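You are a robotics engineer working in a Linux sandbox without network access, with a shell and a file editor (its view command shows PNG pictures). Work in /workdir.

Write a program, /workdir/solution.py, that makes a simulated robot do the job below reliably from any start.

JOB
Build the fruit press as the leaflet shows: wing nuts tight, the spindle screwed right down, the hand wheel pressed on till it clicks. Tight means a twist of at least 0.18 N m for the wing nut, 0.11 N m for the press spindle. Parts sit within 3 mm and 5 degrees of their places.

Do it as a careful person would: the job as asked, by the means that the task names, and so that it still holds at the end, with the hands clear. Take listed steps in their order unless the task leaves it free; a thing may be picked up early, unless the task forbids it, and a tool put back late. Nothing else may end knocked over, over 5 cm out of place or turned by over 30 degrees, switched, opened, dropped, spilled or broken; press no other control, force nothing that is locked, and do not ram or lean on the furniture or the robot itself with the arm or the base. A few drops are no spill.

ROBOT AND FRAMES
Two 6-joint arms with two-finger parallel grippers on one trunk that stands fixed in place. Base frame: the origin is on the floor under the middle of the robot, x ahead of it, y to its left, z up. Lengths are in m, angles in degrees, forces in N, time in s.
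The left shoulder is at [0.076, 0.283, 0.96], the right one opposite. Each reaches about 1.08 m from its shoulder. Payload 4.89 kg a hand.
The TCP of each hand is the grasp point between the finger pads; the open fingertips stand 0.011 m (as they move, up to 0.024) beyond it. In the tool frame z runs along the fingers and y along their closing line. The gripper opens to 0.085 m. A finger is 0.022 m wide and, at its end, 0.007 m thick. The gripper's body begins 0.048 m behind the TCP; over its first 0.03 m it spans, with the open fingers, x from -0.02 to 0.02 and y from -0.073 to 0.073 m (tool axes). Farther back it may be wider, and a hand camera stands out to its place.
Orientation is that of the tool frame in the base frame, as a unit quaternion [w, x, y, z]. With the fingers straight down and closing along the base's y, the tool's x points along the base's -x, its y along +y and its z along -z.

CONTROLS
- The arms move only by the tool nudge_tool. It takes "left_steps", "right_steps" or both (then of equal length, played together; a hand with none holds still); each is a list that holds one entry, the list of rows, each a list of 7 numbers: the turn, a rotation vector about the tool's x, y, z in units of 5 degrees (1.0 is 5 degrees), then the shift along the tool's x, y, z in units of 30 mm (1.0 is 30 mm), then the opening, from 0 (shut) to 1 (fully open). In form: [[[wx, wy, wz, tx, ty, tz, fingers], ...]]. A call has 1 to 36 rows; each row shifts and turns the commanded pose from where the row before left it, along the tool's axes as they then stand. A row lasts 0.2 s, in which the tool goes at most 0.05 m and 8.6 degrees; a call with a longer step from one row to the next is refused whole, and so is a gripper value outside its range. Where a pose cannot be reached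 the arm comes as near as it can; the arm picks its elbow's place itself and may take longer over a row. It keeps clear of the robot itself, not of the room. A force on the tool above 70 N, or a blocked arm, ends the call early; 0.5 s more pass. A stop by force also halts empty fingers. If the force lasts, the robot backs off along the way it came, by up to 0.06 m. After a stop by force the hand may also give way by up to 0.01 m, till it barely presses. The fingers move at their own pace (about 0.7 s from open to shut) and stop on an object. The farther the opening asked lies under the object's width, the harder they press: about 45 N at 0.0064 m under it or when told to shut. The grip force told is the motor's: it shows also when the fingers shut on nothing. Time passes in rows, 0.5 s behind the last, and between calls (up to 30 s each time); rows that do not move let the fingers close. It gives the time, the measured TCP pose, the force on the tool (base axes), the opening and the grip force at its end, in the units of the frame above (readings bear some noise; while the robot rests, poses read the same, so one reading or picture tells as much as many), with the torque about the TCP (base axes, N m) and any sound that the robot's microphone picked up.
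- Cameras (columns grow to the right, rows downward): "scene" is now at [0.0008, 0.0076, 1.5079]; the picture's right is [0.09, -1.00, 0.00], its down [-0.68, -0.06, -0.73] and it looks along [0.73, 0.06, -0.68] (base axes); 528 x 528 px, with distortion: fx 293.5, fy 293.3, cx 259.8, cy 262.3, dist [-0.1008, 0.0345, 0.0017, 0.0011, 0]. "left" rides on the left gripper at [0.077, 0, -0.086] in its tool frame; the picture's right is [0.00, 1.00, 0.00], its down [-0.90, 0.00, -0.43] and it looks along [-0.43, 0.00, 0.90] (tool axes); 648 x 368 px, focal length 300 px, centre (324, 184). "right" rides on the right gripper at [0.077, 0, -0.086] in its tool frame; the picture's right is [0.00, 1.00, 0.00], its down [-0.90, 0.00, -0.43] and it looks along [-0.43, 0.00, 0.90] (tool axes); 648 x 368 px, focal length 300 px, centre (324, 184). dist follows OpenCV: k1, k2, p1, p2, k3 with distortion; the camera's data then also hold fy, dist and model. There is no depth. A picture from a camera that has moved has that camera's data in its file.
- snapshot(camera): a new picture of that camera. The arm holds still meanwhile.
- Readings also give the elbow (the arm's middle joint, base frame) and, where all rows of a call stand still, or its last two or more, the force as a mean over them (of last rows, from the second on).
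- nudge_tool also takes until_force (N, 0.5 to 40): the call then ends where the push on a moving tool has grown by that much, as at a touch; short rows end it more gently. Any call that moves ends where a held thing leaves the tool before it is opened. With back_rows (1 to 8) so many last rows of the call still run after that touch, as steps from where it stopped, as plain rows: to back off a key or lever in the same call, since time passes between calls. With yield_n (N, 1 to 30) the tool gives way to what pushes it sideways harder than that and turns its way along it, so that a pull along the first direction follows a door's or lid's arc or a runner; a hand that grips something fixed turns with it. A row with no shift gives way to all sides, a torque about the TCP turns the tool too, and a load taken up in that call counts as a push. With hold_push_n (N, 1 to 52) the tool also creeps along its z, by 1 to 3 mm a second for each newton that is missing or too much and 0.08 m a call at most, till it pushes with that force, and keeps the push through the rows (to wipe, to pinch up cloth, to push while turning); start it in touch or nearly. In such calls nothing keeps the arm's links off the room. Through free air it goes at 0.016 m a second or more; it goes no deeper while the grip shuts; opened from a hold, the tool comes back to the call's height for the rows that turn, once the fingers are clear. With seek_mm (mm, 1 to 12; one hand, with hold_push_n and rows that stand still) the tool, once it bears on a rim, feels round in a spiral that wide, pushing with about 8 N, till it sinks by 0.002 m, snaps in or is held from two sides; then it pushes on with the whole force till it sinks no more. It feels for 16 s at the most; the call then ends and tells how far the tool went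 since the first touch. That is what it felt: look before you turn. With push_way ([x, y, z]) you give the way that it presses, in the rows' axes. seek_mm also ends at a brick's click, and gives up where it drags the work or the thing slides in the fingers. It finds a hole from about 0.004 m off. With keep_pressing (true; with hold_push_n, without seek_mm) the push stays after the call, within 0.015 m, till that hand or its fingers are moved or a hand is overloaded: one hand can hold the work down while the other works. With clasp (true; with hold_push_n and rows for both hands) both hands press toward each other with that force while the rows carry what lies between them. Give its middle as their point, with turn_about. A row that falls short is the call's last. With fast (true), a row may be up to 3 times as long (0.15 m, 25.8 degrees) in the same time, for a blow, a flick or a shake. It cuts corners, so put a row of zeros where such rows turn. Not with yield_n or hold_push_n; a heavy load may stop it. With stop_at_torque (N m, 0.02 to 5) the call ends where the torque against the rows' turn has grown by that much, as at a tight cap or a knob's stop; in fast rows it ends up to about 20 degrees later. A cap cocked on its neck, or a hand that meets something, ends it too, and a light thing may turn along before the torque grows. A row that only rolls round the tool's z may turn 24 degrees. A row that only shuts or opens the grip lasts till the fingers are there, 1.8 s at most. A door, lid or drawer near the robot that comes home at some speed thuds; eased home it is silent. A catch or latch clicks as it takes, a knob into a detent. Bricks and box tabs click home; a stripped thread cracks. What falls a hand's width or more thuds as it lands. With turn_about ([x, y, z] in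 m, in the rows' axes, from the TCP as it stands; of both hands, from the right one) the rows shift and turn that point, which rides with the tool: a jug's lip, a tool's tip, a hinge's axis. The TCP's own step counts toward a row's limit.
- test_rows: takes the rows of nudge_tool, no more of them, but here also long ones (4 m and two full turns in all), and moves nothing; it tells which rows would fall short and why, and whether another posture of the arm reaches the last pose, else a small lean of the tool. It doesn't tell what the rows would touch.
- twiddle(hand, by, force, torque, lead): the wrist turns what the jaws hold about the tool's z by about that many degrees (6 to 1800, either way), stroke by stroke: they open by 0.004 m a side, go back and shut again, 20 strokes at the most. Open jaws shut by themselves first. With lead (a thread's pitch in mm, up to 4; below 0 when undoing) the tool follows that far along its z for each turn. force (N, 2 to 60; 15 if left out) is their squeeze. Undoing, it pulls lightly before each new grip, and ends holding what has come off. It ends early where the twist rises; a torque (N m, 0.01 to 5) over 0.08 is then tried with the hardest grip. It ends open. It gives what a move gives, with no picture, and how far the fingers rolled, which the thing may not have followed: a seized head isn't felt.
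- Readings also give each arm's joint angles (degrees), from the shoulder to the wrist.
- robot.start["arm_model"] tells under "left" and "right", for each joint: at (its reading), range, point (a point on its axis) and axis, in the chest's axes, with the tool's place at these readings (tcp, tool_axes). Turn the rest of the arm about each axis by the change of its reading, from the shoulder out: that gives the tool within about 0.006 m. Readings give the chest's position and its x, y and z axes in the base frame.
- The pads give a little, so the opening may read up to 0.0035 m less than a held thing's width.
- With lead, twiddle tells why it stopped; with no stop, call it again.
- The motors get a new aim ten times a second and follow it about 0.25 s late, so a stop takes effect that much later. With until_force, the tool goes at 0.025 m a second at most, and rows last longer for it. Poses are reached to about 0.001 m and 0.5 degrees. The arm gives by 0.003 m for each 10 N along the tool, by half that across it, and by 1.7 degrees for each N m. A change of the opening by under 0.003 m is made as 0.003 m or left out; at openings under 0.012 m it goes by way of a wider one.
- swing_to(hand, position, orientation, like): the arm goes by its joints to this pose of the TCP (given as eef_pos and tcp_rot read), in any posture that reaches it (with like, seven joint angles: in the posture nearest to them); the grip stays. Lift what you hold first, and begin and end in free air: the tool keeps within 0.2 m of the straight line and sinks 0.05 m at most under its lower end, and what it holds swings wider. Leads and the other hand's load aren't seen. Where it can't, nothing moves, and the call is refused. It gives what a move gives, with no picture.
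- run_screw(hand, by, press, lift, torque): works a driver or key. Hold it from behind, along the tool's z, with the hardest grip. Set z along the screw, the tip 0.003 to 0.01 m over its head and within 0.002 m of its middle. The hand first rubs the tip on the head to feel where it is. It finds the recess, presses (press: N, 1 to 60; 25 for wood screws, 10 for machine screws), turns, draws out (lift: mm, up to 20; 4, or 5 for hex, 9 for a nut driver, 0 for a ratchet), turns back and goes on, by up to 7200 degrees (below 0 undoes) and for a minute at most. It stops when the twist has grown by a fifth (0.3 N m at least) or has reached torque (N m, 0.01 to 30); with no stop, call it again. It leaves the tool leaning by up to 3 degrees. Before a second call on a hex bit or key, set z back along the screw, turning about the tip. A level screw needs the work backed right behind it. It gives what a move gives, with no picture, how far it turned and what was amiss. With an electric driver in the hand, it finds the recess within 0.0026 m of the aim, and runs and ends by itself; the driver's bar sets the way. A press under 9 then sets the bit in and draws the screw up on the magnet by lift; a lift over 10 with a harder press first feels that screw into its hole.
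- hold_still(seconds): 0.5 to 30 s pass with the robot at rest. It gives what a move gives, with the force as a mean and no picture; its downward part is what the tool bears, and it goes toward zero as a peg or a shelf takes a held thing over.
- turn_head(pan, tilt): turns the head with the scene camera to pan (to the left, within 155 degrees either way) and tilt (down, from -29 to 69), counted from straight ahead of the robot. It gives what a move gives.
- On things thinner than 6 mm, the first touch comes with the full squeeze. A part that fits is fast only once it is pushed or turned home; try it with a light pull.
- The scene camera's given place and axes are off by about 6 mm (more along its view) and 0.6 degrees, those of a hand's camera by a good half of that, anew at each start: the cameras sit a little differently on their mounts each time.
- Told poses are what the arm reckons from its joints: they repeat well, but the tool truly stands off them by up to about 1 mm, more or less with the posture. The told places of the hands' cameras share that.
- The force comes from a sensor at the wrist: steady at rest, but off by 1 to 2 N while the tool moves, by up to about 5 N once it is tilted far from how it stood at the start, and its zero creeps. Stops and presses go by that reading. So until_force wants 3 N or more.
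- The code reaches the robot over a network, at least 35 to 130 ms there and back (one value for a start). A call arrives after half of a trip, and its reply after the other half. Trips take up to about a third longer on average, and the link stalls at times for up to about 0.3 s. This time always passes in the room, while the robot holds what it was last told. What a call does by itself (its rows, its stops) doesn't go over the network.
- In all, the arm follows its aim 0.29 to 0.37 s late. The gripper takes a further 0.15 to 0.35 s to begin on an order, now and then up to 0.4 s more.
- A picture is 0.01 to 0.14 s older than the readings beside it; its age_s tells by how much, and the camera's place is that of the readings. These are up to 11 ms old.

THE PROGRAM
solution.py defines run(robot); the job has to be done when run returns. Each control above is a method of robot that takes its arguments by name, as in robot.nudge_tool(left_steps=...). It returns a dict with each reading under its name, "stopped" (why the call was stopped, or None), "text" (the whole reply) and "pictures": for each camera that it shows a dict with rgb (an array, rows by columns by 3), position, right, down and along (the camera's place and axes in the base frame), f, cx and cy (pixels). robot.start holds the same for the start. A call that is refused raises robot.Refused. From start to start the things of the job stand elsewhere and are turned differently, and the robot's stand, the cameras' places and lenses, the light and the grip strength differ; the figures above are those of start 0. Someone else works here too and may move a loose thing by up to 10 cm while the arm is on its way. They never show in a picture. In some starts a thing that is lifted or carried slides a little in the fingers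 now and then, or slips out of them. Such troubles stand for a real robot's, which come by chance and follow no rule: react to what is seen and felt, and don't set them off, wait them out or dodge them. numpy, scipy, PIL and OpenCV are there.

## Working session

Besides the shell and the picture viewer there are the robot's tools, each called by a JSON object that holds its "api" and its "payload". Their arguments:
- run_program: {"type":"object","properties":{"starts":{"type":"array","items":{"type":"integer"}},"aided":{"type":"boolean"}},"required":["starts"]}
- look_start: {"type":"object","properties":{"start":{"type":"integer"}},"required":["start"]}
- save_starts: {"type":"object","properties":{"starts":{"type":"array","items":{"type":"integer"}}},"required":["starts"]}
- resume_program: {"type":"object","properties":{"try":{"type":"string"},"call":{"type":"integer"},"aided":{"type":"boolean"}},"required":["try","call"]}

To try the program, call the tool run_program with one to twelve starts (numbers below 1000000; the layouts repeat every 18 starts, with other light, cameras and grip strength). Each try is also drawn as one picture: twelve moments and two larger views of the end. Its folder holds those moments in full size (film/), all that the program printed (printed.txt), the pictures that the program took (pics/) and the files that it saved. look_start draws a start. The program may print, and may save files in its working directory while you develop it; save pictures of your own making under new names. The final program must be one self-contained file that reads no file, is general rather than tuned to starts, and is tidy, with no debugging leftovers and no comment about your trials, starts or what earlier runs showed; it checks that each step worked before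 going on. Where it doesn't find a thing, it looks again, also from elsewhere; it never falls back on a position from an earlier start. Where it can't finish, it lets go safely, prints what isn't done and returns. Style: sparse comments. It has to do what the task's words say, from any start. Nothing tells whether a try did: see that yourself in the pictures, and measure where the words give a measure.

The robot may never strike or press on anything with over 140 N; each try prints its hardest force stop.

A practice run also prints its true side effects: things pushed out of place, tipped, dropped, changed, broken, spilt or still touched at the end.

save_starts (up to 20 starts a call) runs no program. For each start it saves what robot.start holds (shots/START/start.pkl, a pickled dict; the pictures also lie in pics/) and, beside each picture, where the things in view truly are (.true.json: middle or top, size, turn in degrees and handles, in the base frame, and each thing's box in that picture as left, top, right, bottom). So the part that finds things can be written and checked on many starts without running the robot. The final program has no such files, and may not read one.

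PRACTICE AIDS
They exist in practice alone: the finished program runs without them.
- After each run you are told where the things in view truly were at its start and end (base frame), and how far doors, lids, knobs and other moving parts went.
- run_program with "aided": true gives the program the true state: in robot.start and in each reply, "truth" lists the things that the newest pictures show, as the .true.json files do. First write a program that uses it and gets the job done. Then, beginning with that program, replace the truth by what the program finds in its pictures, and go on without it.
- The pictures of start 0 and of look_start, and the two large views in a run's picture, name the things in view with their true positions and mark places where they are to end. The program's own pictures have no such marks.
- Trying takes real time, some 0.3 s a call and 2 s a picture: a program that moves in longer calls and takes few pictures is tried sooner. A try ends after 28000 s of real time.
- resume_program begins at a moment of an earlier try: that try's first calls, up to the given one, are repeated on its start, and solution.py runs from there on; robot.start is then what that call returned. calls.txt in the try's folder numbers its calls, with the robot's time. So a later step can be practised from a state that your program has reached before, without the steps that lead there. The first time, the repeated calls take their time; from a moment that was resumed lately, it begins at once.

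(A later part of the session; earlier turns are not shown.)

```bash
cd /workdir; cat src/30_parts.py src/40_find.py src/50_arm.py
```

```text
# ---------------------------------------------------------------- the parts

TABLE = 0.740
BOARD = 10 * MM


def green(r, g, b):
    return (g > 1.08 * r) & (g > 0.95 * b)


def red(r, g, b):
    return (r > 1.9 * g) & (b > 0.55 * g)


def wood(r, g, b):
    return (r > 1.05 * g) & (r < 2.4 * g) & (g > 1.1 * b)


def brass(r, g, b):
    return (r > g) & (r < 2.4 * g) & (g > 1.3 * b)


def steel(r, g, b):
    return (r < 1.55 * g) & (g < 1.6 * b) & (g < 1.1 * r)


class Grip:
    """Where the fingers take a part: the tool's pose in the part's frame, the width, and a cost."""

    def __init__(self, point, across, approach, width, depth, cost):
        approach = unit(approach)
        self.point, self.width, self.cost = np.array(point) * MM, width * MM, cost
        self.T = pose(self.point - approach * (fingertip(self.width) - depth * MM),
                      np.c_[np.cross(across, approach), across, approach])


def grips(point, across, width, depths, leans=range(-60, 61, 10), cost=0.0):
    """A fan of grips, leaning about the closing line; depths are fingertip depths in mm, best first."""
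    return [Grip(point, side * across, turn(across, lean) @ -Z, width, depth, cost + abs(lean) / 60 + (depths[0] - depth) / 12)
            for depth in depths for lean in leans for side in (1, -1)]


class Part:
    """turns: how many ways round it looks the same (0: round); ends: its height, if its two ends are alike.
    lies: the ways it can lie other than upright."""

    def __init__(self, name, shape, colour, paint, turns=1, ends=0, lies=(), grips=(), weight=0.5):
        self.name, self.shape, self.colour, self.paint = name, shape, colour, np.array(paint, float) * MM
        self.turns, self.ends, self.lies, self.weight = turns, ends, lies, weight
        self.grips = sorted(grips, key=lambda grip: grip.cost)
        self.skin = shape.solids.skin(7 * MM if turns != 1 else 20 * MM)
        self.middle = (self.skin.min(0) + self.skin.max(0)) / 2
        self.radius = np.linalg.norm(self.skin - self.middle, axis=1).max()
        self.alike = [pose(R=turn(Z, a)) for a in np.arange(0, 360, 360 / (turns or 24))]
        if ends:
            self.alike += [S @ pose(Z * ends * MM, turn(X, 180)) for S in self.alike]

    def foot(self, R):
        """How far the part, turned by R, reaches below its origin."""
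        return -(self.skin @ R[2]).min() if self.grips else 0


def ring(r, z, n=12):
    return [turn(Z, a) @ [r, 0, z] for a in np.arange(0, 360, 360 / n)]


def base_part():
    s = Shape(3)
    for k in range(10):
        R = turn(Z, 36 * k)
        for x, half, bright in ((52.4, 16, 1), (56.1, 15, -1), (67.9, 15, 1), (71.7, 21, -1)):
            s.line(R @ [x, -half, 58.3], R @ [x, half, 58.3], bright * R @ X)
        for side in (-1, 1):
            s.line(R @ [60, side * 17.4, 58.3], R @ [68, side * 17.4, 58.3], side * R @ Y)
    s.circle(88.5, 52.1, bright=1, arc=(-170, 170))
    for arc in ((-170, -102), (-78, 78), (102, 170)):
        s.circle(92.8, 52.1, arc=arc)
    s.cylinder(92, 29, 38, rims=False, sides=False)
    s.cylinder(92, 38, 51.5, bore=88.5, rims=False, sides=False).cylinder(74, 38, 57.5, bore=53, rims=False, sides=False)
    s.box((-119, -14, 27), (-88, 14, 48), edges=False)
    for foot in ((0, -107), (0, 107), *itertools.product((-65, 65), (-46, 46))):
        s.cylinder(10, 0, 29, at=foot, rims=False, sides=False)
    for y in (-1, 1):
        s.box((-15.6, y * 88, 29), (15.6, y * 123.6, 49.5), edges=False)
        s.cylinder(4.9, 52, 174, at=(0, y * 108), rims=False).cylinder(3.9, 174, 187, at=(0, y * 108), rims=False)
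        s.path([(-15.6, y * 93, 49.6), (-15.6, y * 123.6, 49.6), (15.6, y * 123.6, 49.6), (15.6, y * 93, 49.6)])
    return Part('base', s, green, ring(90, 52))


def board_part(name):
    s = Shape(5).box((-140, -135, 0), (140, 135, 10), edges=False)
    s.path([(-140, -135, 10), (140, -135, 10), (140, 135, 10), (-140, 135, 10), (-140, -135, 10)])
    if name == 'rack':
        for x in (-30.8, -49, -95.8, -114):
            s.box((x - 3.2, -130, 10), (x + 3.2, 130, 30), edges=False)
            s.path([(x - 3.5, -130, 30.3), (x + 3.5, -130, 30.3), (x + 3.5, 130, 30.3), (x - 3.5, 130, 30.3),
                    (x - 3.5, -130, 30.3)])
            for side in (-3.5, 3.5):
                s.line((x + side, -130, 10), (x + side, 130, 10))
    else:
        s.cylinder(14.4, 10, 44.6, 7.5, SOCKET[:2] / MM, rims=False).circle(14.4, 44.6, SOCKET[:2] / MM)
        for y in (-65, 65):
            s.box((90, y - 5, 10), (130, y + 5, 22), edges=False)
    return Part(name, s, None, [])


def table_part():
    s = Shape(12).box((-350, -600, -30), (350, 600, -10), edges=False)
    return Part('table', s.path([(50, -600, 0), (-350, -600, 0), (-350, 600, 0), (50, 600, 0)]), None, [])


def leaflet_part():
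    s, R = Shape(6), turn(Y, 29.5)
    s.box((0, -212, 0), (150, 212, 302), R, edges=False)
    for height in (0, 8, 95, 183):
        s.line(R @ [0, -202, height] + 3 * Z, R @ [0, 202, height] + 3 * Z)
    for y in (-210, -202, -101, 0, 101, 202, 210):
        s.line(R @ [0, y, 8] + 3 * Z, R @ [0, y, 200] + 3 * Z)
    return Part('leaflet', s, steel, [R @ [0, y, z] + 3 * Z for y in range(-195, 200, 30) for z in (4, 100)])


def crossbar_part():
    s = Shape(3).box((-16, -123, 0), (16, 123, 18), edges=False).cylinder(14.2, 18, 28, rims=False, sides=False)
    for z, side in itertools.product((0, 18), (-1, 1)):
        s.line((side * 15.9, -108, z), (side * 15.9, 108, z))
        s.circle(15.9, z, (0, side * 108), arc=(0, side * 180) if side > 0 else (180, 360))
        s.circle(5.4, z, (0, side * 108), bright=1)
    s.circle(14.2, 27.7).circle(7.3, 27.7, bright=1)
    holds = [g for y, cost in ((0, 0), (-25, 0.5), (25, 0.5)) for g in grips((0, y, 11), X, 32, (9, 4, 0), cost=cost)]
    return Part('crossbar', s, green, [(0, y, 18) for y in (-90, -60, -30, 30, 60, 90)], 2, grips=holds, weight=5.5)


def nut_part():
    s = Shape(1.5).cylinder(8.85, 0, 12, rims=False).circle(8.85, 12).circle(4.6, 11.6, bright=1).circle(8.7, 0)
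    for side in (-1, 1):
        s.box((side * 9, -2, 2), (side * 15, 2, 13), edges=False).box((side * 14, -2, 9), (side * 21.5, 2, 20), edges=False)
        for y in (-1.8, 1.8):
            s.path([(side * x, y, z) for x, z in ((9, 13), (14, 21), (20.5, 20), (22, 12), (13, 2))])
        s.line((side * 20.5, -2, 20), (side * 20.5, 2, 20))
    holds = grips((0, 0, 7), Y, 18, (5, 2, -1)) + grips((0, 0, 15), X, 44, (8, 3), cost=0.5)
    holds += grips((22, 0, 16), Y, 4, (5, 0), cost=1.5)
    return Part('wing nut', s, brass, ring(7, 12, 8) + [(17, 0, 20), (-17, 0, 20)], 2,
                lies=[turn(X, 90) @ turn(Z, 17), turn(X, 90) @ turn(Z, -17), turn(X, 180), turn(Y, 48)], grips=holds)


def wheel_part():
    s = Shape(3).cylinder(42.3, 3.5, 6.5, bore=32.7, rims=False, sides=False).circle(42.5, 5).circle(32.5, 5)
    s.cylinder(13, 0, 25.5, rims=False).cylinder(9, 25.5, 29.3, rims=False, sides=False).circle(13, 25.5).circle(9, 29.3)
    return Part('hand wheel', s, red, ring(37.5, 9) + ring(5, 29, 4), 0, lies=[turn(X, 150)],
                grips=grips((0, 0, 20), Y, 26, (8, 4, 0)))


SOCKET = np.array([34, 19, 10]) * MM
SLOTS = (-39.9 * MM, -104.9 * MM)
TABLETOP, BASE, RACK, TRAY = table_part(), base_part(), board_part('rack'), board_part('tray')
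LEAFLET, CROSSBAR, NUT, WHEEL = leaflet_part(), crossbar_part(), nut_part(), wheel_part()
STAVE = Part('stave', Shape().box((-5, -16.5, 0), (5, 16.5, 95)), wood,
             [(0, y, z) for y in (-10, 0, 10) for z in (0, 95)] + [(x, y, z) for x, y in ((5, 0), (-5, 0), (0, 16.5), (0, -16.5))
                                                                  for z in (15, 47, 80)],
             2, 95, [turn(X, 90), turn(Y, 90)],
             grips((0, 0, 85), X, 10, (9, 3), (0, -7, 7, -15, 15, -22, 22, -30, 30, -45, 45, -60, 60))
             + grips((0, 0, 82), Y, 33, (10, 2, -2, -4.5, -6.5), cost=1.0)
             + [g for z in (55, 82) for across, width in ((X, 10), (Y, 33))
                for g in grips((0, 0, z), across, width, (3, 1, -1.5, -4), (-90, -80, -70, 70, 80, 90), 1.0)])
STRAINER = Part('strainer', Shape(3).cylinder(51, 0, 70, bore=48.3, rims=False).circle(51, 70).circle(48.3, 70).circle(51, 0)
                .cylinder(48.3, 0, 30, rims=False, sides=False), steel, ring(49.6, 70), 0, lies=[turn(X, 90)],
                grips=grips((0, 49.3, 57), Y, 3.5, (12,), (0, -15, 15, -30, 30, -45, 45)), weight=3.7)
PLATE = Part('plate', Shape(3).cylinder(45.9, 0, 13.3).cylinder(12.7, 13.3, 74), wood, ring(35, 13) + ring(6, 74, 4), 0,
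             lies=[turn(X, 119)], grips=grips((0, 0, 63), Y, 25.5, (10,), range(-90, 91, 10)))
HOOP = Part('hoop', Shape(3).cylinder(75.8, 0, 20, bore=70, rims=False).cylinder(70, 15, 20, bore=59.8, rims=False, sides=False)
            .circle(75.8, 20).circle(59.8, 20).circle(75.8, 0), green, ring(68, 20), 0,
            grips=grips((0, 67.5, 14), Y, 17, (7, 4, 1), (0, -15, 15, -30, 30)), weight=2.4)
TUBE = Part('spacer tube', Shape(2).cylinder(10, 0, 105, rims=False).circle(9.9, 0).circle(9.9, 105)
            .circle(5.3, 0, bright=1).circle(5.3, 105, bright=1), steel, ring(8, 105, 6) + ring(8, 0, 6) + ring(10, 52, 6), 0, 105,
            [turn(X, 90)], grips((0, 0, 93), Y, 20, (10, 4, -1)) + grips((0, 0, 65), Y, 20, (6, 2), (-90, -75, 75, 90), 1.0))
SPINDLE = Part('spindle', Shape(2).cylinder(14.8, 74, 92, rims=False).circle(14, 74).circle(14, 92).circle(5, 92).circle(3, 106)
               .cylinder(5, 92, 105, rims=False).cylinder(6, 0, 74, rims=False), steel, ring(10, 92, 8) + ring(14.8, 83, 8), 0,
               lies=[turn(X, 84), turn(X, 90)], grips=grips((0, 0, 83), Y, 29.5, (14, 8, 2)))


# ---------------------------------------------------------------- finding things

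class Sweep:
    """The edges of several views, laid onto level planes over a part of the table."""

    def __init__(self, views, lo, hi, res=1.25 * MM):
        self.views, self.lo, self.res = views, np.array(lo[:2]), res
        self.size = ((np.array(hi[:2]) - self.lo) / res / 2).astype(int) * 2
        self.planes = {}

    def plane(self, height):
        """Twice the edges' direction as cosine and sine, weighted by their trust."""
        w, h = self.size
        total = np.zeros((3, h, w), np.float32)
        xs, ys = np.arange(w, dtype=np.float32)[None], np.arange(h, dtype=np.float32)[:, None]
        for view in self.views:
            K = np.array([[view.f, 0, view.centre[0]], [0, view.f, view.centre[1]], [0, 0, 1]])
            H = K @ inv(view.T)[:3] @ [[self.res, 0, self.lo[0]], [0, self.res, self.lo[1]], [0, 0, height], [0, 0, 1]]
            H = H.astype(np.float32)
            depth = H[2, 0] * xs + H[2, 1] * ys + H[2, 2]
            u, v = ((H[k, 0] * xs + H[k, 1] * ys + H[k, 2]) / np.maximum(depth, 0.03) for k in (0, 1))
            a, b, c, seen = (layer / FINE for layer in cv2.split(cv2.remap(view.ridges, u, v, cv2.INTER_LINEAR)))
            fresh = (cv2.remap(view.fresh, u, v, cv2.INTER_LINEAR) / np.float32(255)) ** 2
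            ux, uy, vx, vy = H[0, 0] - u * H[2, 0], H[0, 1] - u * H[2, 1], H[1, 0] - v * H[2, 0], H[1, 1] - v * H[2, 1]
            px, py = a * ux + b * vx, b * ux + c * vx
            xx, xy, yy = px * ux + py * vx, px * uy + py * vy, (a * uy + 2 * b * vy) * uy + c * vy * vy
            seen *= fresh * (depth > 0.05) / (1 + np.square(np.square(depth / 0.4)))
            weight = seen * fresh * (a + c) / (np.maximum(xx + yy, cv2.magnitude(yy - xx, 2 * xy)) + 1e-6)
            total += [(yy - xx) * weight, -2 * xy * weight, seen]
        return total[:2] / (total[2] + 0.5)

    def scores(self, points, tangents, grain):
        """For each place on a grid that is so many times coarser: how well edge points round it match."""
        w, h = self.size // grain
        total = np.zeros((h, w), np.float32)
        cells = np.round(points[:, :2] / self.res / grain).astype(int).tolist()
        levels = np.round(points[:, 2] / self.res / grain / 2).astype(int).tolist()
        twice = 2 * np.arctan2(tangents[:, 1], tangents[:, 0])
        for (i, j), level, *ks in zip(cells, levels, np.cos(twice).tolist(), np.sin(twice).tolist()):
            if abs(i) < w and abs(j) < h:
                if level not in self.planes:
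                    self.planes[level] = [cv2.pyrDown(plane) if grain > 1 else plane
                                          for plane in self.plane(level * self.res * grain * 2)]
                to = total[max(0, -j):h - max(0, j), max(0, -i):w - max(0, i)]
                for plane, k in zip(self.planes[level], ks):
                    cv2.scaleAdd(plane[max(0, j):h + min(0, j), max(0, i):w + min(0, i)], k / len(cells), to, to)
        return total

    def peaks(self, part, ways, floors, span=None):
        """The best matching poses among those that rest in one of the ways on one of the floors."""
        grain = 1 + (len(ways) > 5)
        best = np.full(self.size[::-1] // grain, -1, np.float32)
        which, poses, self.planes = np.zeros(best.shape, np.int32), [], {}
        for R in ways:
            points, tangents = upper_edges(part, R)
            for yaw, floor in itertools.product(yaws(part, R, span, (1 + 2 * grain) * MM), floors):
                T = pose((floor + part.foot(R)) * Z - turn(Z, yaw) @ R @ part.middle * [1, 1, 0], turn(Z, yaw) @ R)
                score = self.scores(apply(T, points), tangents @ T[:3, :3].T, grain)
                np.putmask(which, score > best, len(poses))
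                best = cv2.max(best, score)
                poses.append(T)
        js, is_ = np.nonzero(best == cv2.dilate(best, np.ones((9 - 2 * grain,) * 2)))
        for n in np.argsort(-best[js, is_])[:400]:
            xy = self.lo + np.array([is_[n], js[n]]) * self.res * grain
            yield Thing(part, shifted(poses[which[js[n], is_[n]]], [*xy, 0]))


def upper_edges(part, R, most=64):
    """The level edges of a part that show from most sides above it, as points and tangents."""
    rows = part.shape.edges
    rows = rows[np.abs(rows[:, 3:6] @ R[2]) < 0.75]
    eyes = [part.middle + R.T @ eye for eye in np.array(ring(0.13, 0.28, 5))]
    rows = rows[np.mean([~part.shape.solids.hide(eye, rows[:, :3]) for eye in eyes], 0) > 0.7]
    for _, r, heights in part.shape.outlines if abs(R[2, 2]) < 0.75 else ():
        for side in (-r, r):
            sides = [[*(unit(np.cross(Z, R[2])) * side + Z * z), *Z, 0, 0, 0] for z in heights]
            rows = np.vstack([rows, sides])
    rows = rows[np.linspace(0, len(rows) - 1, min(most, len(rows))).astype(int)]
    return rows[:, :3], rows[:, 3:6]


def yaws(part, R, span, step):
    """All directions that a part can face, so that its ends move by about a step from one to the next."""
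    level = abs(R[2, 2]) > 0.999
    if level and not part.turns:
        return [0]
    span = span or (0, 360 / part.turns if level else 180 if part.ends and abs(R[2, 2]) < 0.01 else 360)
    length = np.linalg.norm(((part.skin - part.middle) @ R.T)[:, :2], axis=1).max()
    return np.arange(*span, 30 if not part.turns and abs(R[2, 2]) > 0.95 else np.degrees(step / length))


def rests(part, tier):
    """The ways in which a part may rest: upright, then lying on a flat, then leaning anyhow."""
    if tier < 2:
        return [np.eye(3)] if tier == 0 else list(part.lies) or [turn(X, 180)]
    step = np.degrees(5.5 * MM / part.radius)
    tilts = np.arange(90 if part.ends else 180 if part.lies else 30, step / 2, -step)
    return [turn(X, tilt) @ turn(Z, roll) for tilt in tilts
            for roll in (np.arange(0, 180, 22.5 / np.sin(np.radians(tilt)) ** 0.7) if part is NUT else (0, 90)[:part.turns or 1])]


def painted(part, T, views, clutter=Solids()):
    """The share of the part's visible sample points that have its colour."""
    if part.colour is None:
        return 1.0
    points = apply(T, part.paint)
    hidden = clutter + part.shape.solids.moved(T)
    colours = [view.colours(points)[view.sees(points, hidden)] for view in views]
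    colours = np.vstack(colours + [np.zeros((1, 3))])
    return part.colour(*colours.T).mean()


def best_views(views, point, count):
    """The views that see the point from nearest by."""
    seeing = [v for v in views if v.sees(np.array([point]), Solids())[0] and v.inside(v.project(point), 15)]
    return sorted(seeing, key=lambda v: np.linalg.norm(v.T[:3, 3] - point))[:count]


class Thing:
    def __init__(self, part, T, score=1.0):
        self.part, self.T, self.score = part, T, score
        self.built = False

    @property
    def solids(self):
        return self.part.shape.solids.moved(self.T)

    @property
    def middle(self):
        return apply(self.T, self.part.middle)

    @property
    def top(self):
        return np.r_[self.middle[:2], apply(self.T, self.part.skin)[:, 2].max()]


def solids_of(things):
    return sum((thing.solids for thing in things), Solids())


def joined(things, T):
    """Upright things as one shape in the frame T."""
    shape = Shape(3)
    for thing in things:
        P, own = inv(T) @ thing.T, thing.part.shape
        shape.solids += own.solids.moved(P)
        ways = (own.edges[:, 3:].reshape(-1, 3) @ P[:3, :3].T).reshape(-1, 6)
        shape.edges = np.vstack([shape.edges, np.c_[apply(P, own.edges[:, :3]), ways]])
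        shape.outlines += [(apply(P, [*at, 0])[:2], r, heights * P[2, 2] + P[2, 3]) for at, r, heights in own.outlines]
    return shape


def scattered(thing, count):
    """Poses a few mm and degrees round a thing's, on the same level."""
    luck = np.random.default_rng(0)
    spin = 0.025 / thing.part.radius * 8
    return [pose(thing.middle + luck.normal(0, 2.5 * MM, 3) * [1, 1, 0], turn(Z, luck.normal(0, spin))) @ shifted(thing.T, -thing.middle)
            for _ in range(count)]


def settle(part, T, views, clutter, slack=3, reaches=(3, 2, 2), lean=None):
    """Fit a resting part, and rate it by its edges and its colour."""
    views = best_views(views, Thing(part, T).top, 7) if part.grips else views
    lean = lean or (1.5 if np.abs(T[2, :3]).max() > 0.999 else 5)
    found = fit(part.shape, T, views, (slack, slack, min(lean, 3), lean, lean, 6), clutter, reaches, part.middle)
    enough = min(1, found.count / (min(len(views), 2) * 0.2 * len(part.shape.edges) + 1))
    return Thing(part, found.T, found.score * enough * min(1, 0.3 + painted(part, found.T, views, clutter)))


def possible(thing, others, overlap=2.8 * MM):
    """Whether a thing is over the table and clear of the others."""
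    if not thing.part.grips:
        return True
    skin = apply(thing.T, thing.part.skin)
    solids = solids_of(others).near(thing.middle, thing.part.radius)
    tops = [other.solids for other in others if other.part is TABLETOP]
    return solids.distance(np.vstack([skin, (skin + thing.middle) / 2])).min() > -overlap and \
        all(top.distance(np.array([[*thing.middle[:2], TABLE - 0.02]])) < 0 for top in tops)


def find(part, sweep, ways, floors, known, count, least, span=None):
    """Up to so many more things of a kind, the best first."""
    clutter, loosely = solids_of(known), len(ways) > 5
    guesses = (guess for guess in sweep.peaks(part, ways, floors, span) if possible(guess, known, (4.5 + 2 * loosely) * MM))
    guesses = [settle(part, guess.T, sweep.views, clutter, *(4, (5, 3, 2, 2), 10) * loosely)
               for guess in itertools.islice(guesses, (14 if part.grips else 1) + 4 * count)]
    found = []
    for thing in sorted(guesses, key=lambda thing: -thing.score):
        if thing.score > 0.6 * least and len(found) < count and possible(thing, known + found, 4.5 * MM):
            clutter = solids_of(known + found)
            loose = settle(part, thing.T, sweep.views, clutter, 4, (7, 5, 3, 2, 2), 12 if part.grips else 1)
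            thing = loose if loose.score > max(thing.score + 0.05, least + 0.08) else thing
            if thing.score > least and possible(thing, known + found):
                found.append(thing)
    return found


# ---------------------------------------------------------------- an arm

FULL = 0.085
SHOULDER = np.array([0.06, 0.42, 0.96])
UPPER, FORE, SIDESTEP, WRIST, HAND = 0.425, 0.392, 0.134, 0.1, 0.242
MAX_ROLL = 172
STRETCH = 3 * MM


class Mishap(Exception):
    pass


class Arm:
    def __init__(self, robot, side):
        self.robot, self.side = robot, side
        self.mirror = np.array([1, 1 if side == 'left' else -1, 1])
        self.camera, self.heard = Camera(), ''
        self.held = self.hold = self.grip = self.span = self.base = None
        self.read(robot.start)
        self.aim, self.opening = self.T, min(self.width, FULL)
        picture = robot.start['pictures'][side]
        self.mount = inv(self.T) @ pose(picture['position'], camera_axes(picture))

    def read(self, reply):
        w, *xyz = reply[self.side + '_tcp_rot']
        self.T = pose(reply[self.side + '_eef_pos'], Rotation.from_quat([*xyz, w]).as_matrix())
        self.width = reply[self.side + '_width']
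        self.force = np.array(reply[self.side + '_contact_force'])
        self.torque = np.array(reply[self.side + '_wrist_torque'])
        self.heard += ''.join(line for line in reply['text'].splitlines() if line.startswith('heard'))
        if 'heard' in reply['text']: log('  HEARD', [line for line in reply['text'].splitlines() if 'heard' in line])  #dbg
        self.reply = reply  #dbg
        return reply

    @property
    def emptied(self):
        return self.held is not None and self.width < 1.2 * MM

    def posture(self, T):
        """The reach to spare, the last joint's angle, and points along the wrist and the forearm."""
        p, x, y, z = (T[:3, k] * self.mirror for k in (3, 0, 1, 2))
        centre = p - HAND * z - SHOULDER
        a = math.atan2(centre[1], centre[0]) + math.asin(min(1, SIDESTEP / math.hypot(*centre[:2])))
        out, side = np.array([math.cos(a), math.sin(a), 0]), np.array([-math.sin(a), math.cos(a), 0])
        w = np.array([-z[2] * side[1], z[2] * side[0], z[0] * side[1] - z[1] * side[0]])
        sine = math.hypot(*w)
        w /= max(sine, 1e-9)
        joint = centre - WRIST * w
        r, h = joint @ out, joint[2]
        far = math.hypot(r, h)
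        spare = min(UPPER + FORE - far, far - 0.3, sine - 0.4)
        rise = math.atan2(h, r) + math.acos(min(1, max(-1, (far ** 2 + UPPER ** 2 - FORE ** 2) / (2 * far * UPPER))))
        elbow, end = UPPER * (out * math.cos(rise) + Z * math.sin(rise)), joint + SIDESTEP * side
        spine = [centre - 0.05 * w, joint, joint - 0.02 * w, joint + 0.07 * side, end, end + 0.02 * side,
                 0.8 * end + 0.2 * elbow, 0.6 * end + 0.4 * elbow]
        roll = math.degrees(math.atan2(-(y @ w) * self.mirror[1], -(x @ w)))
        return spare, roll, (np.array(spine) + SHOULDER) * self.mirror

    def outward(self, p):
        return unit((p - SHOULDER * self.mirror) * [1, 1, 0])

    def rolled(self, p, z, roll):
        """The pose at p that points along z with the last joint at this angle."""
        T = pose(p, align(-Z, z) @ np.diag([-1.0, 1, -1]))
        return T @ pose(R=turn(Z, (self.posture(T)[1] - roll) * self.mirror[1]))

    def reaches(self, T):
        spare, roll, _ = self.posture(T)
        return spare >= STRETCH and abs(roll) <= MAX_ROLL

    def within_reach(self, T, lean):
        """The pose, leant outward by up to so many degrees and then drawn back, till the arm reaches it."""
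        out = self.outward(T[:3, 3])
        for _ in range(12):
            lack = STRETCH - self.posture(T)[0]
            if lack <= 0:
                break
            by = min(lean, np.degrees((lack + 0.3 * MM) / HAND))
            lean -= by
            T = pose(T[:3, 3] - out * (0 if by else lack + 0.3 * MM), turn(np.cross(out, Z), by) @ T[:3, :3])
        return T

    def between(self, A, B, step, swing=7.0):
        """Poses from A to B by a way round that the last joint can go."""
        a, b = self.posture(A)[1], self.posture(B)[1]
        tip = rotvec(align(A[:3, 2], B[:3, 2]))
        n = math.ceil(max(gap(A, B) / step, (abs(b - a) + np.degrees(np.linalg.norm(tip))) / swing, 1e-3))
        return [self.rolled(A[:3, 3] + t * (B[:3, 3] - A[:3, 3]), from_rotvec(t * tip) @ A[:3, 2], a + t * (b - a))
                for t in np.arange(1, n) / n] + [B]

    def rows(self, poses):
        """At most 36 rows, where they end, and the poses that are left over."""
        rows, A = [], self.aim
        for k, B in enumerate(poses):
            step = inv(A) @ B
            w = rotvec(step[:3, :3])
            only_rolls = np.hypot(*w[:2]) + gap(A, B) < 1e-9
            n = math.ceil(max(np.degrees(np.linalg.norm(w)) / (23 if only_rolls else 8.4), gap(A, B) / 0.049, 1e-3))
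            if len(rows) + n > 36 and rows:
                return rows, A, poses[k:]
            for i in range(n):
                shift = from_rotvec(-w * i / n) @ step[:3, 3] / n
                rows.append(np.r_[np.degrees(w) / 5 / n, shift / 0.03, self.opening / FULL].tolist())
            A = B
        return rows, A, []

    def play(self, poses, **options):
        """Run through the poses; tells why the arm stopped, if it did."""
        while poses:
            rows, self.aim, poses = self.rows(poses)
            stopped = self.read(self.robot.nudge_tool(**{self.side + '_steps': [rows]}, **options))['stopped']
            if stopped or 'hold_push_n' in options or gap(self.T, self.aim) > 8 * MM or twist(self.T, self.aim) > 3:
                log('   resync', self.side, diff(self.aim, self.T), (stopped or '')[:95], self.force)  #dbg
                self.aim = self.T
            if self.emptied or self.held and self.width < self.span - 4 * MM:
                self.span = self.width
                raise Mishap(f'the {self.held.part.name} slipped')
            if stopped:
                return stopped
        return None

    def go(self, poses, **options):
        """Move through free air and come to rest."""
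        stopped = self.play(poses + poses[-1:], **options)
        if stopped:
            raise Mishap(f'the arm stopped: {stopped}')
        if np.abs(self.T - self.aim)[:3, 3].max() > 0.9 * MM or twist(self.T, self.aim) > 0.7:
            log('   trim', self.side, diff(self.aim, self.T))  #dbg
            self.aim = self.T

    def slide(self, goal, step, **options):
        return self.play(self.between(self.aim, goal, step), **options)

    def wound(self, T):
        """The last joint's angle, counted the way a screw is tightened."""
        return -self.posture(T)[1] * self.mirror[1]

    def roll(self, by, step, **options):
        n = math.ceil(abs(by) / step + 1e-6)
        return self.play([self.aim @ pose(R=turn(Z, by * k / n)) for k in range(1, n + 1)], **options)

    def push_down(self, force, **options):
        self.play([self.aim] * 14, hold_push_n=force, push_way=(-self.aim[2, :3]).tolist(), **options)
        log('  push', force, options, self.force, [l[:200] for l in self.reply['text'].splitlines() if not l.startswith(('left', 'right', 'chest', 'head', 'time'))])  #dbg

    def twiddle(self, **options):
        reply = self.read(self.robot.twiddle(hand=self.side, **options))
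        self.aim, self.opening = self.T, self.width
        return reply['stopped'] or ''

    def fingers(self, opening):
        self.opening = min(opening, FULL)
        return self.play([self.aim])

    def look(self):
        picture = self.robot.snapshot(camera=self.side)['pictures'][self.side]
        self.T = pose(self.T[:3, 3], camera_axes(picture) @ self.mount[:3, :3].T)
        return View(picture, self.camera, self.T @ self.mount, self.T, self.width)
```

```bash
cd /workdir; cat src/60_cell.py
```

```text
# ---------------------------------------------------------------- moving about and looking

SURE, LIKELY, HINT = 0.46, 0.36, 0.28
ARM_RADIUS, LOOSE_HEIGHT = 0.055, 0.12
COUNTS = {TABLETOP: 1, RACK: 1, TRAY: 1, LEAFLET: 1, HOOP: 1, CROSSBAR: 1, STRAINER: 1, PLATE: 1, WHEEL: 1, TUBE: 2,
          SPINDLE: 1, STAVE: 10, NUT: 2}
LEFT_SIDE = (RACK, LEAFLET, HOOP, TUBE, STAVE)
FLOORS = TABLE + np.array([0, 10, 22, 30]) * MM


def slab(top):
    return Solids([[1.1, 0, top - 0.1, *np.eye(3).ravel(), 0.6, 1.2, 0.1, -1]])


def levelled(T, height):
    return pose([*T[:2, 3], height], turn(Z, heading(T[:3, 0])))


def backed(T, by):
    return shifted(T, -by * T[:3, 2])


class Cell:
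    """The two arms and what is known of the table."""

    def __init__(self, robot):
        self.arms = self.left, self.right = Arm(robot, 'left'), Arm(robot, 'right')
        self.things, self.base, self.busy = [], None, None
        self.surveyed, self.unseen = False, 0.2

    def clutter(self, *without):
        return solids_of(thing for thing in self.things if thing not in without)

    def loose(self, part):
        return [thing for thing in self.things if thing.part is part and not thing.built]

    def missing(self, part):
        return COUNTS[part] - sum(thing is not None and thing.part is part
                                  for thing in self.things + [arm.held for arm in self.arms])

    def room(self, arm, T, clutter, enough):
        """The free room round the arm, its hand and its load at a pose."""
        _, pads, rest = hand_model(round(arm.width / MM))
        points = [pads, rest] + ([apply(arm.hold, arm.held.part.skin)] if arm.held else [])
        return min(clutter.room(apply(T, np.vstack(points)), enough),
                   clutter.room(arm.posture(T)[2], enough + ARM_RADIUS) - ARM_RADIUS)

    def lowest(self, arm, T):
        return self.room(arm, T, slab(TABLE), 1.0)

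    def routes(self, arm, goal):
        """Ways to the goal as three legs: up, over and down."""
        luck = np.random.default_rng(0)
        for k in range(60):
            height = self.unseen + (0.02 + 0.025 * k if k < 9 else luck.uniform(0.02, 0.22))
            ends = [shifted(T, Z * max(0, height - self.lowest(arm, T))) for T in (arm.aim, goal)]
            if k >= 9:
                ends = [shifted(T, luck.normal(0, 0.03, 3) * [1, 1, 0]) for T in ends]
            stops = [arm.aim, *ends, goal]
            lean = 30 if k < 9 else luck.choice([0, 15, 30, 45])
            yield [[arm.within_reach(T, lean) for T in arm.between(A, B, 0.02)] for A, B in zip(stops, stops[1:])]

    def travel(self, arm, goal):
        if self.busy not in (None, arm):
            self.park(self.busy)
        self.busy = arm
        known = self.clutter() + slab(TABLE)
        everything = known + slab(TABLE + self.unseen)
        start, end = (self.room(arm, T, known, 12 * MM) - 1.5 * MM for T in (arm.aim, goal))
        for up, over, down in self.routes(arm, goal):
            if all(self.room(arm, T, clutter, 12 * MM) >= need for leg, clutter, need in
                   ((over, everything, 11 * MM), (up, known, start), (down, known, end)) for T in leg):
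                break
        else:
            raise Mishap('no free way for the arm')
        poses = [T for leg in (up, over) if len(leg) > 1 or not np.allclose(leg[0], arm.aim) for T in leg + leg[-1:]]
        if arm.held:
            arm.go(poses or [arm.aim])
            arm.go(down, until_force=7)
        else:
            arm.go(poses + down)

    def park(self, arm):
        self.travel(arm, arm.rolled(np.array([0.5, 0.5, 1.08]) * arm.mirror, -Z, 0))
        self.busy = None

    def viewpoint(self, arm, point, roll, distance, lean):
        ray = turn(Y, -19) @ Z
        clutter = self.clutter() + slab(TABLE + self.unseen)
        for more, farther in sorted(itertools.product(range(0, 61, 4), range(0, 300, 15)), key=lambda k: 5 * k[0] + k[1]):
            z = turn(np.cross(arm.outward(point), Z), min(lean + more, 62)) @ -Z
            T = pose(point)
            for _ in range(3):
                T = arm.rolled(T[:3, 3], z, roll)
                T[:3, 3] = point - T[:3, :3] @ (arm.mount[:3, 3] + ray * (distance + farther * MM))
            if arm.posture(T)[0] > 8 * MM and self.room(arm, T, clutter, 15 * MM) >= 15 * MM:
                return T
        return None

    def view(self, arm, point, roll, distance=0.27, lean=0):
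        """A list with a picture of the point, or an empty one where the arm can't get one."""
        T = self.viewpoint(arm, np.array(point), roll, distance, lean)
        if T is None:
            return []
        self.travel(arm, T)
        view = arm.look()
        if arm.held:
            view.fingers += arm.held.part.shape.solids.moved(view.tool @ arm.hold)
        return [view]

    def views_round(self, arm, point, rolls, distance=0.24):
        rolls = sorted(rolls, reverse=arm.posture(arm.aim)[1] > 0)
        return [view for roll in rolls for view in self.view(arm, point, roll, distance)]

    def nearest(self, point):
        return self.left if point[1] > -0.06 else self.right

    def move_base(self, T):
        shift = T @ inv(self.base.T)
        for thing in self.things:
            if thing.built:
                thing.T = shift @ thing.T
        self.base.T = T

    def find_base(self):
        views = []
        for arm, x, ys in ((self.left, 0.8, (0.25, 0.1, -0.05)), (self.left, 0.95, (0.0, 0.2, 0.4)), (self.right, 0.8, (-0.1, -0.3))):
            views += [view for y in ys for view in self.view(arm, (x, y, TABLE), 0, 0.4)]
            sweep = Sweep(views, (0.55, -0.45), (1.1, 0.5), 1.5 * MM)
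            for thing in find(BASE, sweep, rests(BASE, 0), [TABLE], [], 1, 0.25, (-90, 90)):
                log('base', show(thing.T), thing.score)  #dbg
                return thing
        raise Mishap('the base was not found')

    def relocate_base(self):
        """Find the base anew, with what stands in it."""
        press = Part('press', joined([thing for thing in self.things if thing.built], self.base.T), green, BASE.paint / MM)
        here, yaw = self.base.middle, heading(self.base.T[:3, 0])
        self.unseen = max(LOOSE_HEIGHT, press.skin[:, 2].max() + 0.01)
        views = self.views_round(self.busy or self.left, here, (-130, -45, 45, 130), 0.35)
        self.unseen = LOOSE_HEIGHT
        sweep = Sweep(views, here - 0.25, here + 0.25, 1.5 * MM)
        for found in find(press, sweep, rests(press, 0), [TABLE], [], 1, 0.25, (yaw - 45, yaw + 45)):
            log('relocated', diff(self.base.T, found.T), found.score)  #dbg
            self.move_base(levelled(found.T, TABLE))
            self.left.base = self.right.base = self.base.T
            return
        raise Mishap('the base was not found again')

    def calibrate(self, arm):
        """Fit the camera's mounting to pictures of the base from all sides."""
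        middle = apply(self.base.T, 0.06 * Z)
        views = [view for roll, distance, lean in ((-10, 0.2, 0), (-85, 0.32, 25), (-160, 0.2, 10), (160, 0.3, 0), (80, 0.2, 20))
                 for view in self.view(arm, middle, roll, distance, lean)]
        found = fit(BASE.shape, levelled(self.base.T, TABLE), views, (6, 6, 0.1, 0.02, 0.02, 2),
                    reaches=(10, 8, 5, 3, 2, 2, 2), camera=arm.camera)
        log('calib', arm.side, show(found.T), f'{found.score:.2f}', diff(np.eye(4), arm.camera.fix))  #dbg
        if found.score < 0.35:
            raise Mishap('the base was not seen clearly')
        arm.base = found.T
        self.move_base(found.T)
        return views

    def area(self, arm):
        return np.sort([self.base.T[:3, 3] + np.array(corner) * arm.mirror
                        for corner in ((-0.27, -0.1, 0), (0.42, 0.66, 0))], axis=0)

    def scan(self, arm, rolls):
        """Pictures of the arm's side of the table."""
        places = [(0.13, 0.07), (0.13, 0.27), (0.08, 0.45), (-0.11, 0.45), (-0.11, 0.27), (-0.11, 0.08)]
        return [view for k, roll in enumerate(rolls) for x, y in places[::(-1) ** k]
                for view in self.view(arm, self.base.T[:3, 3] + np.array([x, y, 0.05]) * arm.mirror, roll, 0.28)]

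    def confirm(self, thing):
        """Take a closer look at something that was seen faintly."""
        part, middle = thing.part, thing.middle
        views = self.views_round(self.nearest(middle), middle, (-160, -70, 20, 110), 0.18)
        views = [view.without(self.things) for view in views]
        if len(views) < 2:
            return None
        tight, loose = (settle(part, thing.T, views, self.clutter(), *how) for how in ((), (5, (8, 6, 4, 3, 2, 2), 15)))
        best = loose if loose.score > tight.score + 0.04 or not possible(tight, self.things) else tight
        best.score *= possible(best, self.things)
        sweep = Sweep(views, middle - part.radius - 0.035, middle + part.radius + 0.035)
        foot = thing.T[2, 3] - part.foot(thing.T[:3, :3])
        floors = FLOORS if foot < FLOORS[-1] + 5 * MM else foot + np.array([-6, 0, 6]) * MM
        for tier in range(3):
            if best.score < 0.55:
                best = (find(part, sweep, rests(part, tier), floors, self.things, 1, best.score + 0.04) or [best])[0]
        log('  confirm', part.name, show(best.T), f'{best.score:.2f}', versus(part, best.T))  #dbg
        return best if best.score > (LIKELY if abs(best.T[2, 2]) > 0.99 else SURE - 0.04) else None

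    def detect(self, parts, views, area, tiers, doubt=True, floors=None):
        """Add the missing things of these kinds that the views show."""
        for tier, part in itertools.product(tiers, parts):
            if not self.missing(part) or tier and not part.grips:
                continue
            sweep = Sweep([view.without(self.things) for view in views] if doubt else views, *area)
            usual = FLOORS[:1 if not part.grips else 4 if part is CROSSBAR or tier == 1 else 2]
            for thing in find(part, sweep, rests(part, tier), usual if floors is None else floors, self.things,
                              self.missing(part) + doubt, HINT if doubt or not part.grips else SURE,
                              (-4, 4) if part is TABLETOP else None if part.grips else (-25, 25)):
                log('  found', tier, part.name, show(thing.T), f'{thing.score:.2f}')  #dbg
                if self.missing(part) and possible(thing, self.things):
                    thing = self.confirm(thing) if part.grips and (thing.score < SURE or tier) else thing
                    self.things += [thing] if thing else []

    def survey_side(self, arm, views=()):
        """Forget the loose things on the arm's side, and find them anew."""
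        area = self.area(arm)
        arm.opening = FULL
        views = [*views, *self.scan(arm, (140, -10))]
        self.things = [thing for thing in self.things if thing.built or thing.part is TABLETOP
                       or (thing.middle[1] > self.base.T[1, 3]) != (arm is self.left)]
        parts = [part for part in COUNTS
                 if (part in LEFT_SIDE) == (arm is self.left) or part is TABLETOP or part.grips and self.surveyed]
        self.detect(parts, views, area, [0], False)
        self.detect(parts, views, area, range(3))

    def resurvey(self, place):
        self.survey_side(self.left if place[1] > self.base.T[1, 3] else self.right)

    def survey(self):
        self.base = self.find_base()
        self.base.built, self.things = True, [self.base]
        for arm in (self.right, self.left):
            self.survey_side(arm, self.calibrate(arm))
        self.surveyed, self.unseen = True, LOOSE_HEIGHT

    def search(self, part, near=None):
        """Look for missing things of a kind: round a place, then on the press, then all over the table."""
        before, press = self.missing(part), self.base.T[:3, 3]
        self.left.opening = self.right.opening = FULL
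        spots = [(press + 0.08 * Z, 0.11, TABLE + np.arange(0.038, 0.18, 0.012))]
        if near is not None:
            spots.insert(0, (np.r_[max(near[0], press[0] - 0.15), near[1], TABLE + 0.04], 0.2, None))
        for spot, half, floors in spots:
            if self.missing(part) == before:
                views = self.views_round(self.nearest(spot), spot, (-150, -90, -30, 30, 90, 150), 1.5 * half + 0.03)
                self.detect([part], views, (spot - half, spot + half), range(3), floors=floors)
        for rolls, arm in itertools.product(((70, -90), (170, 10, -140)), self.arms[::1 if part in LEFT_SIDE else -1]):
            if self.missing(part) < before or self.loose(part):
                return
            self.detect([part], self.scan(arm, rolls), self.area(arm), range(3))
```

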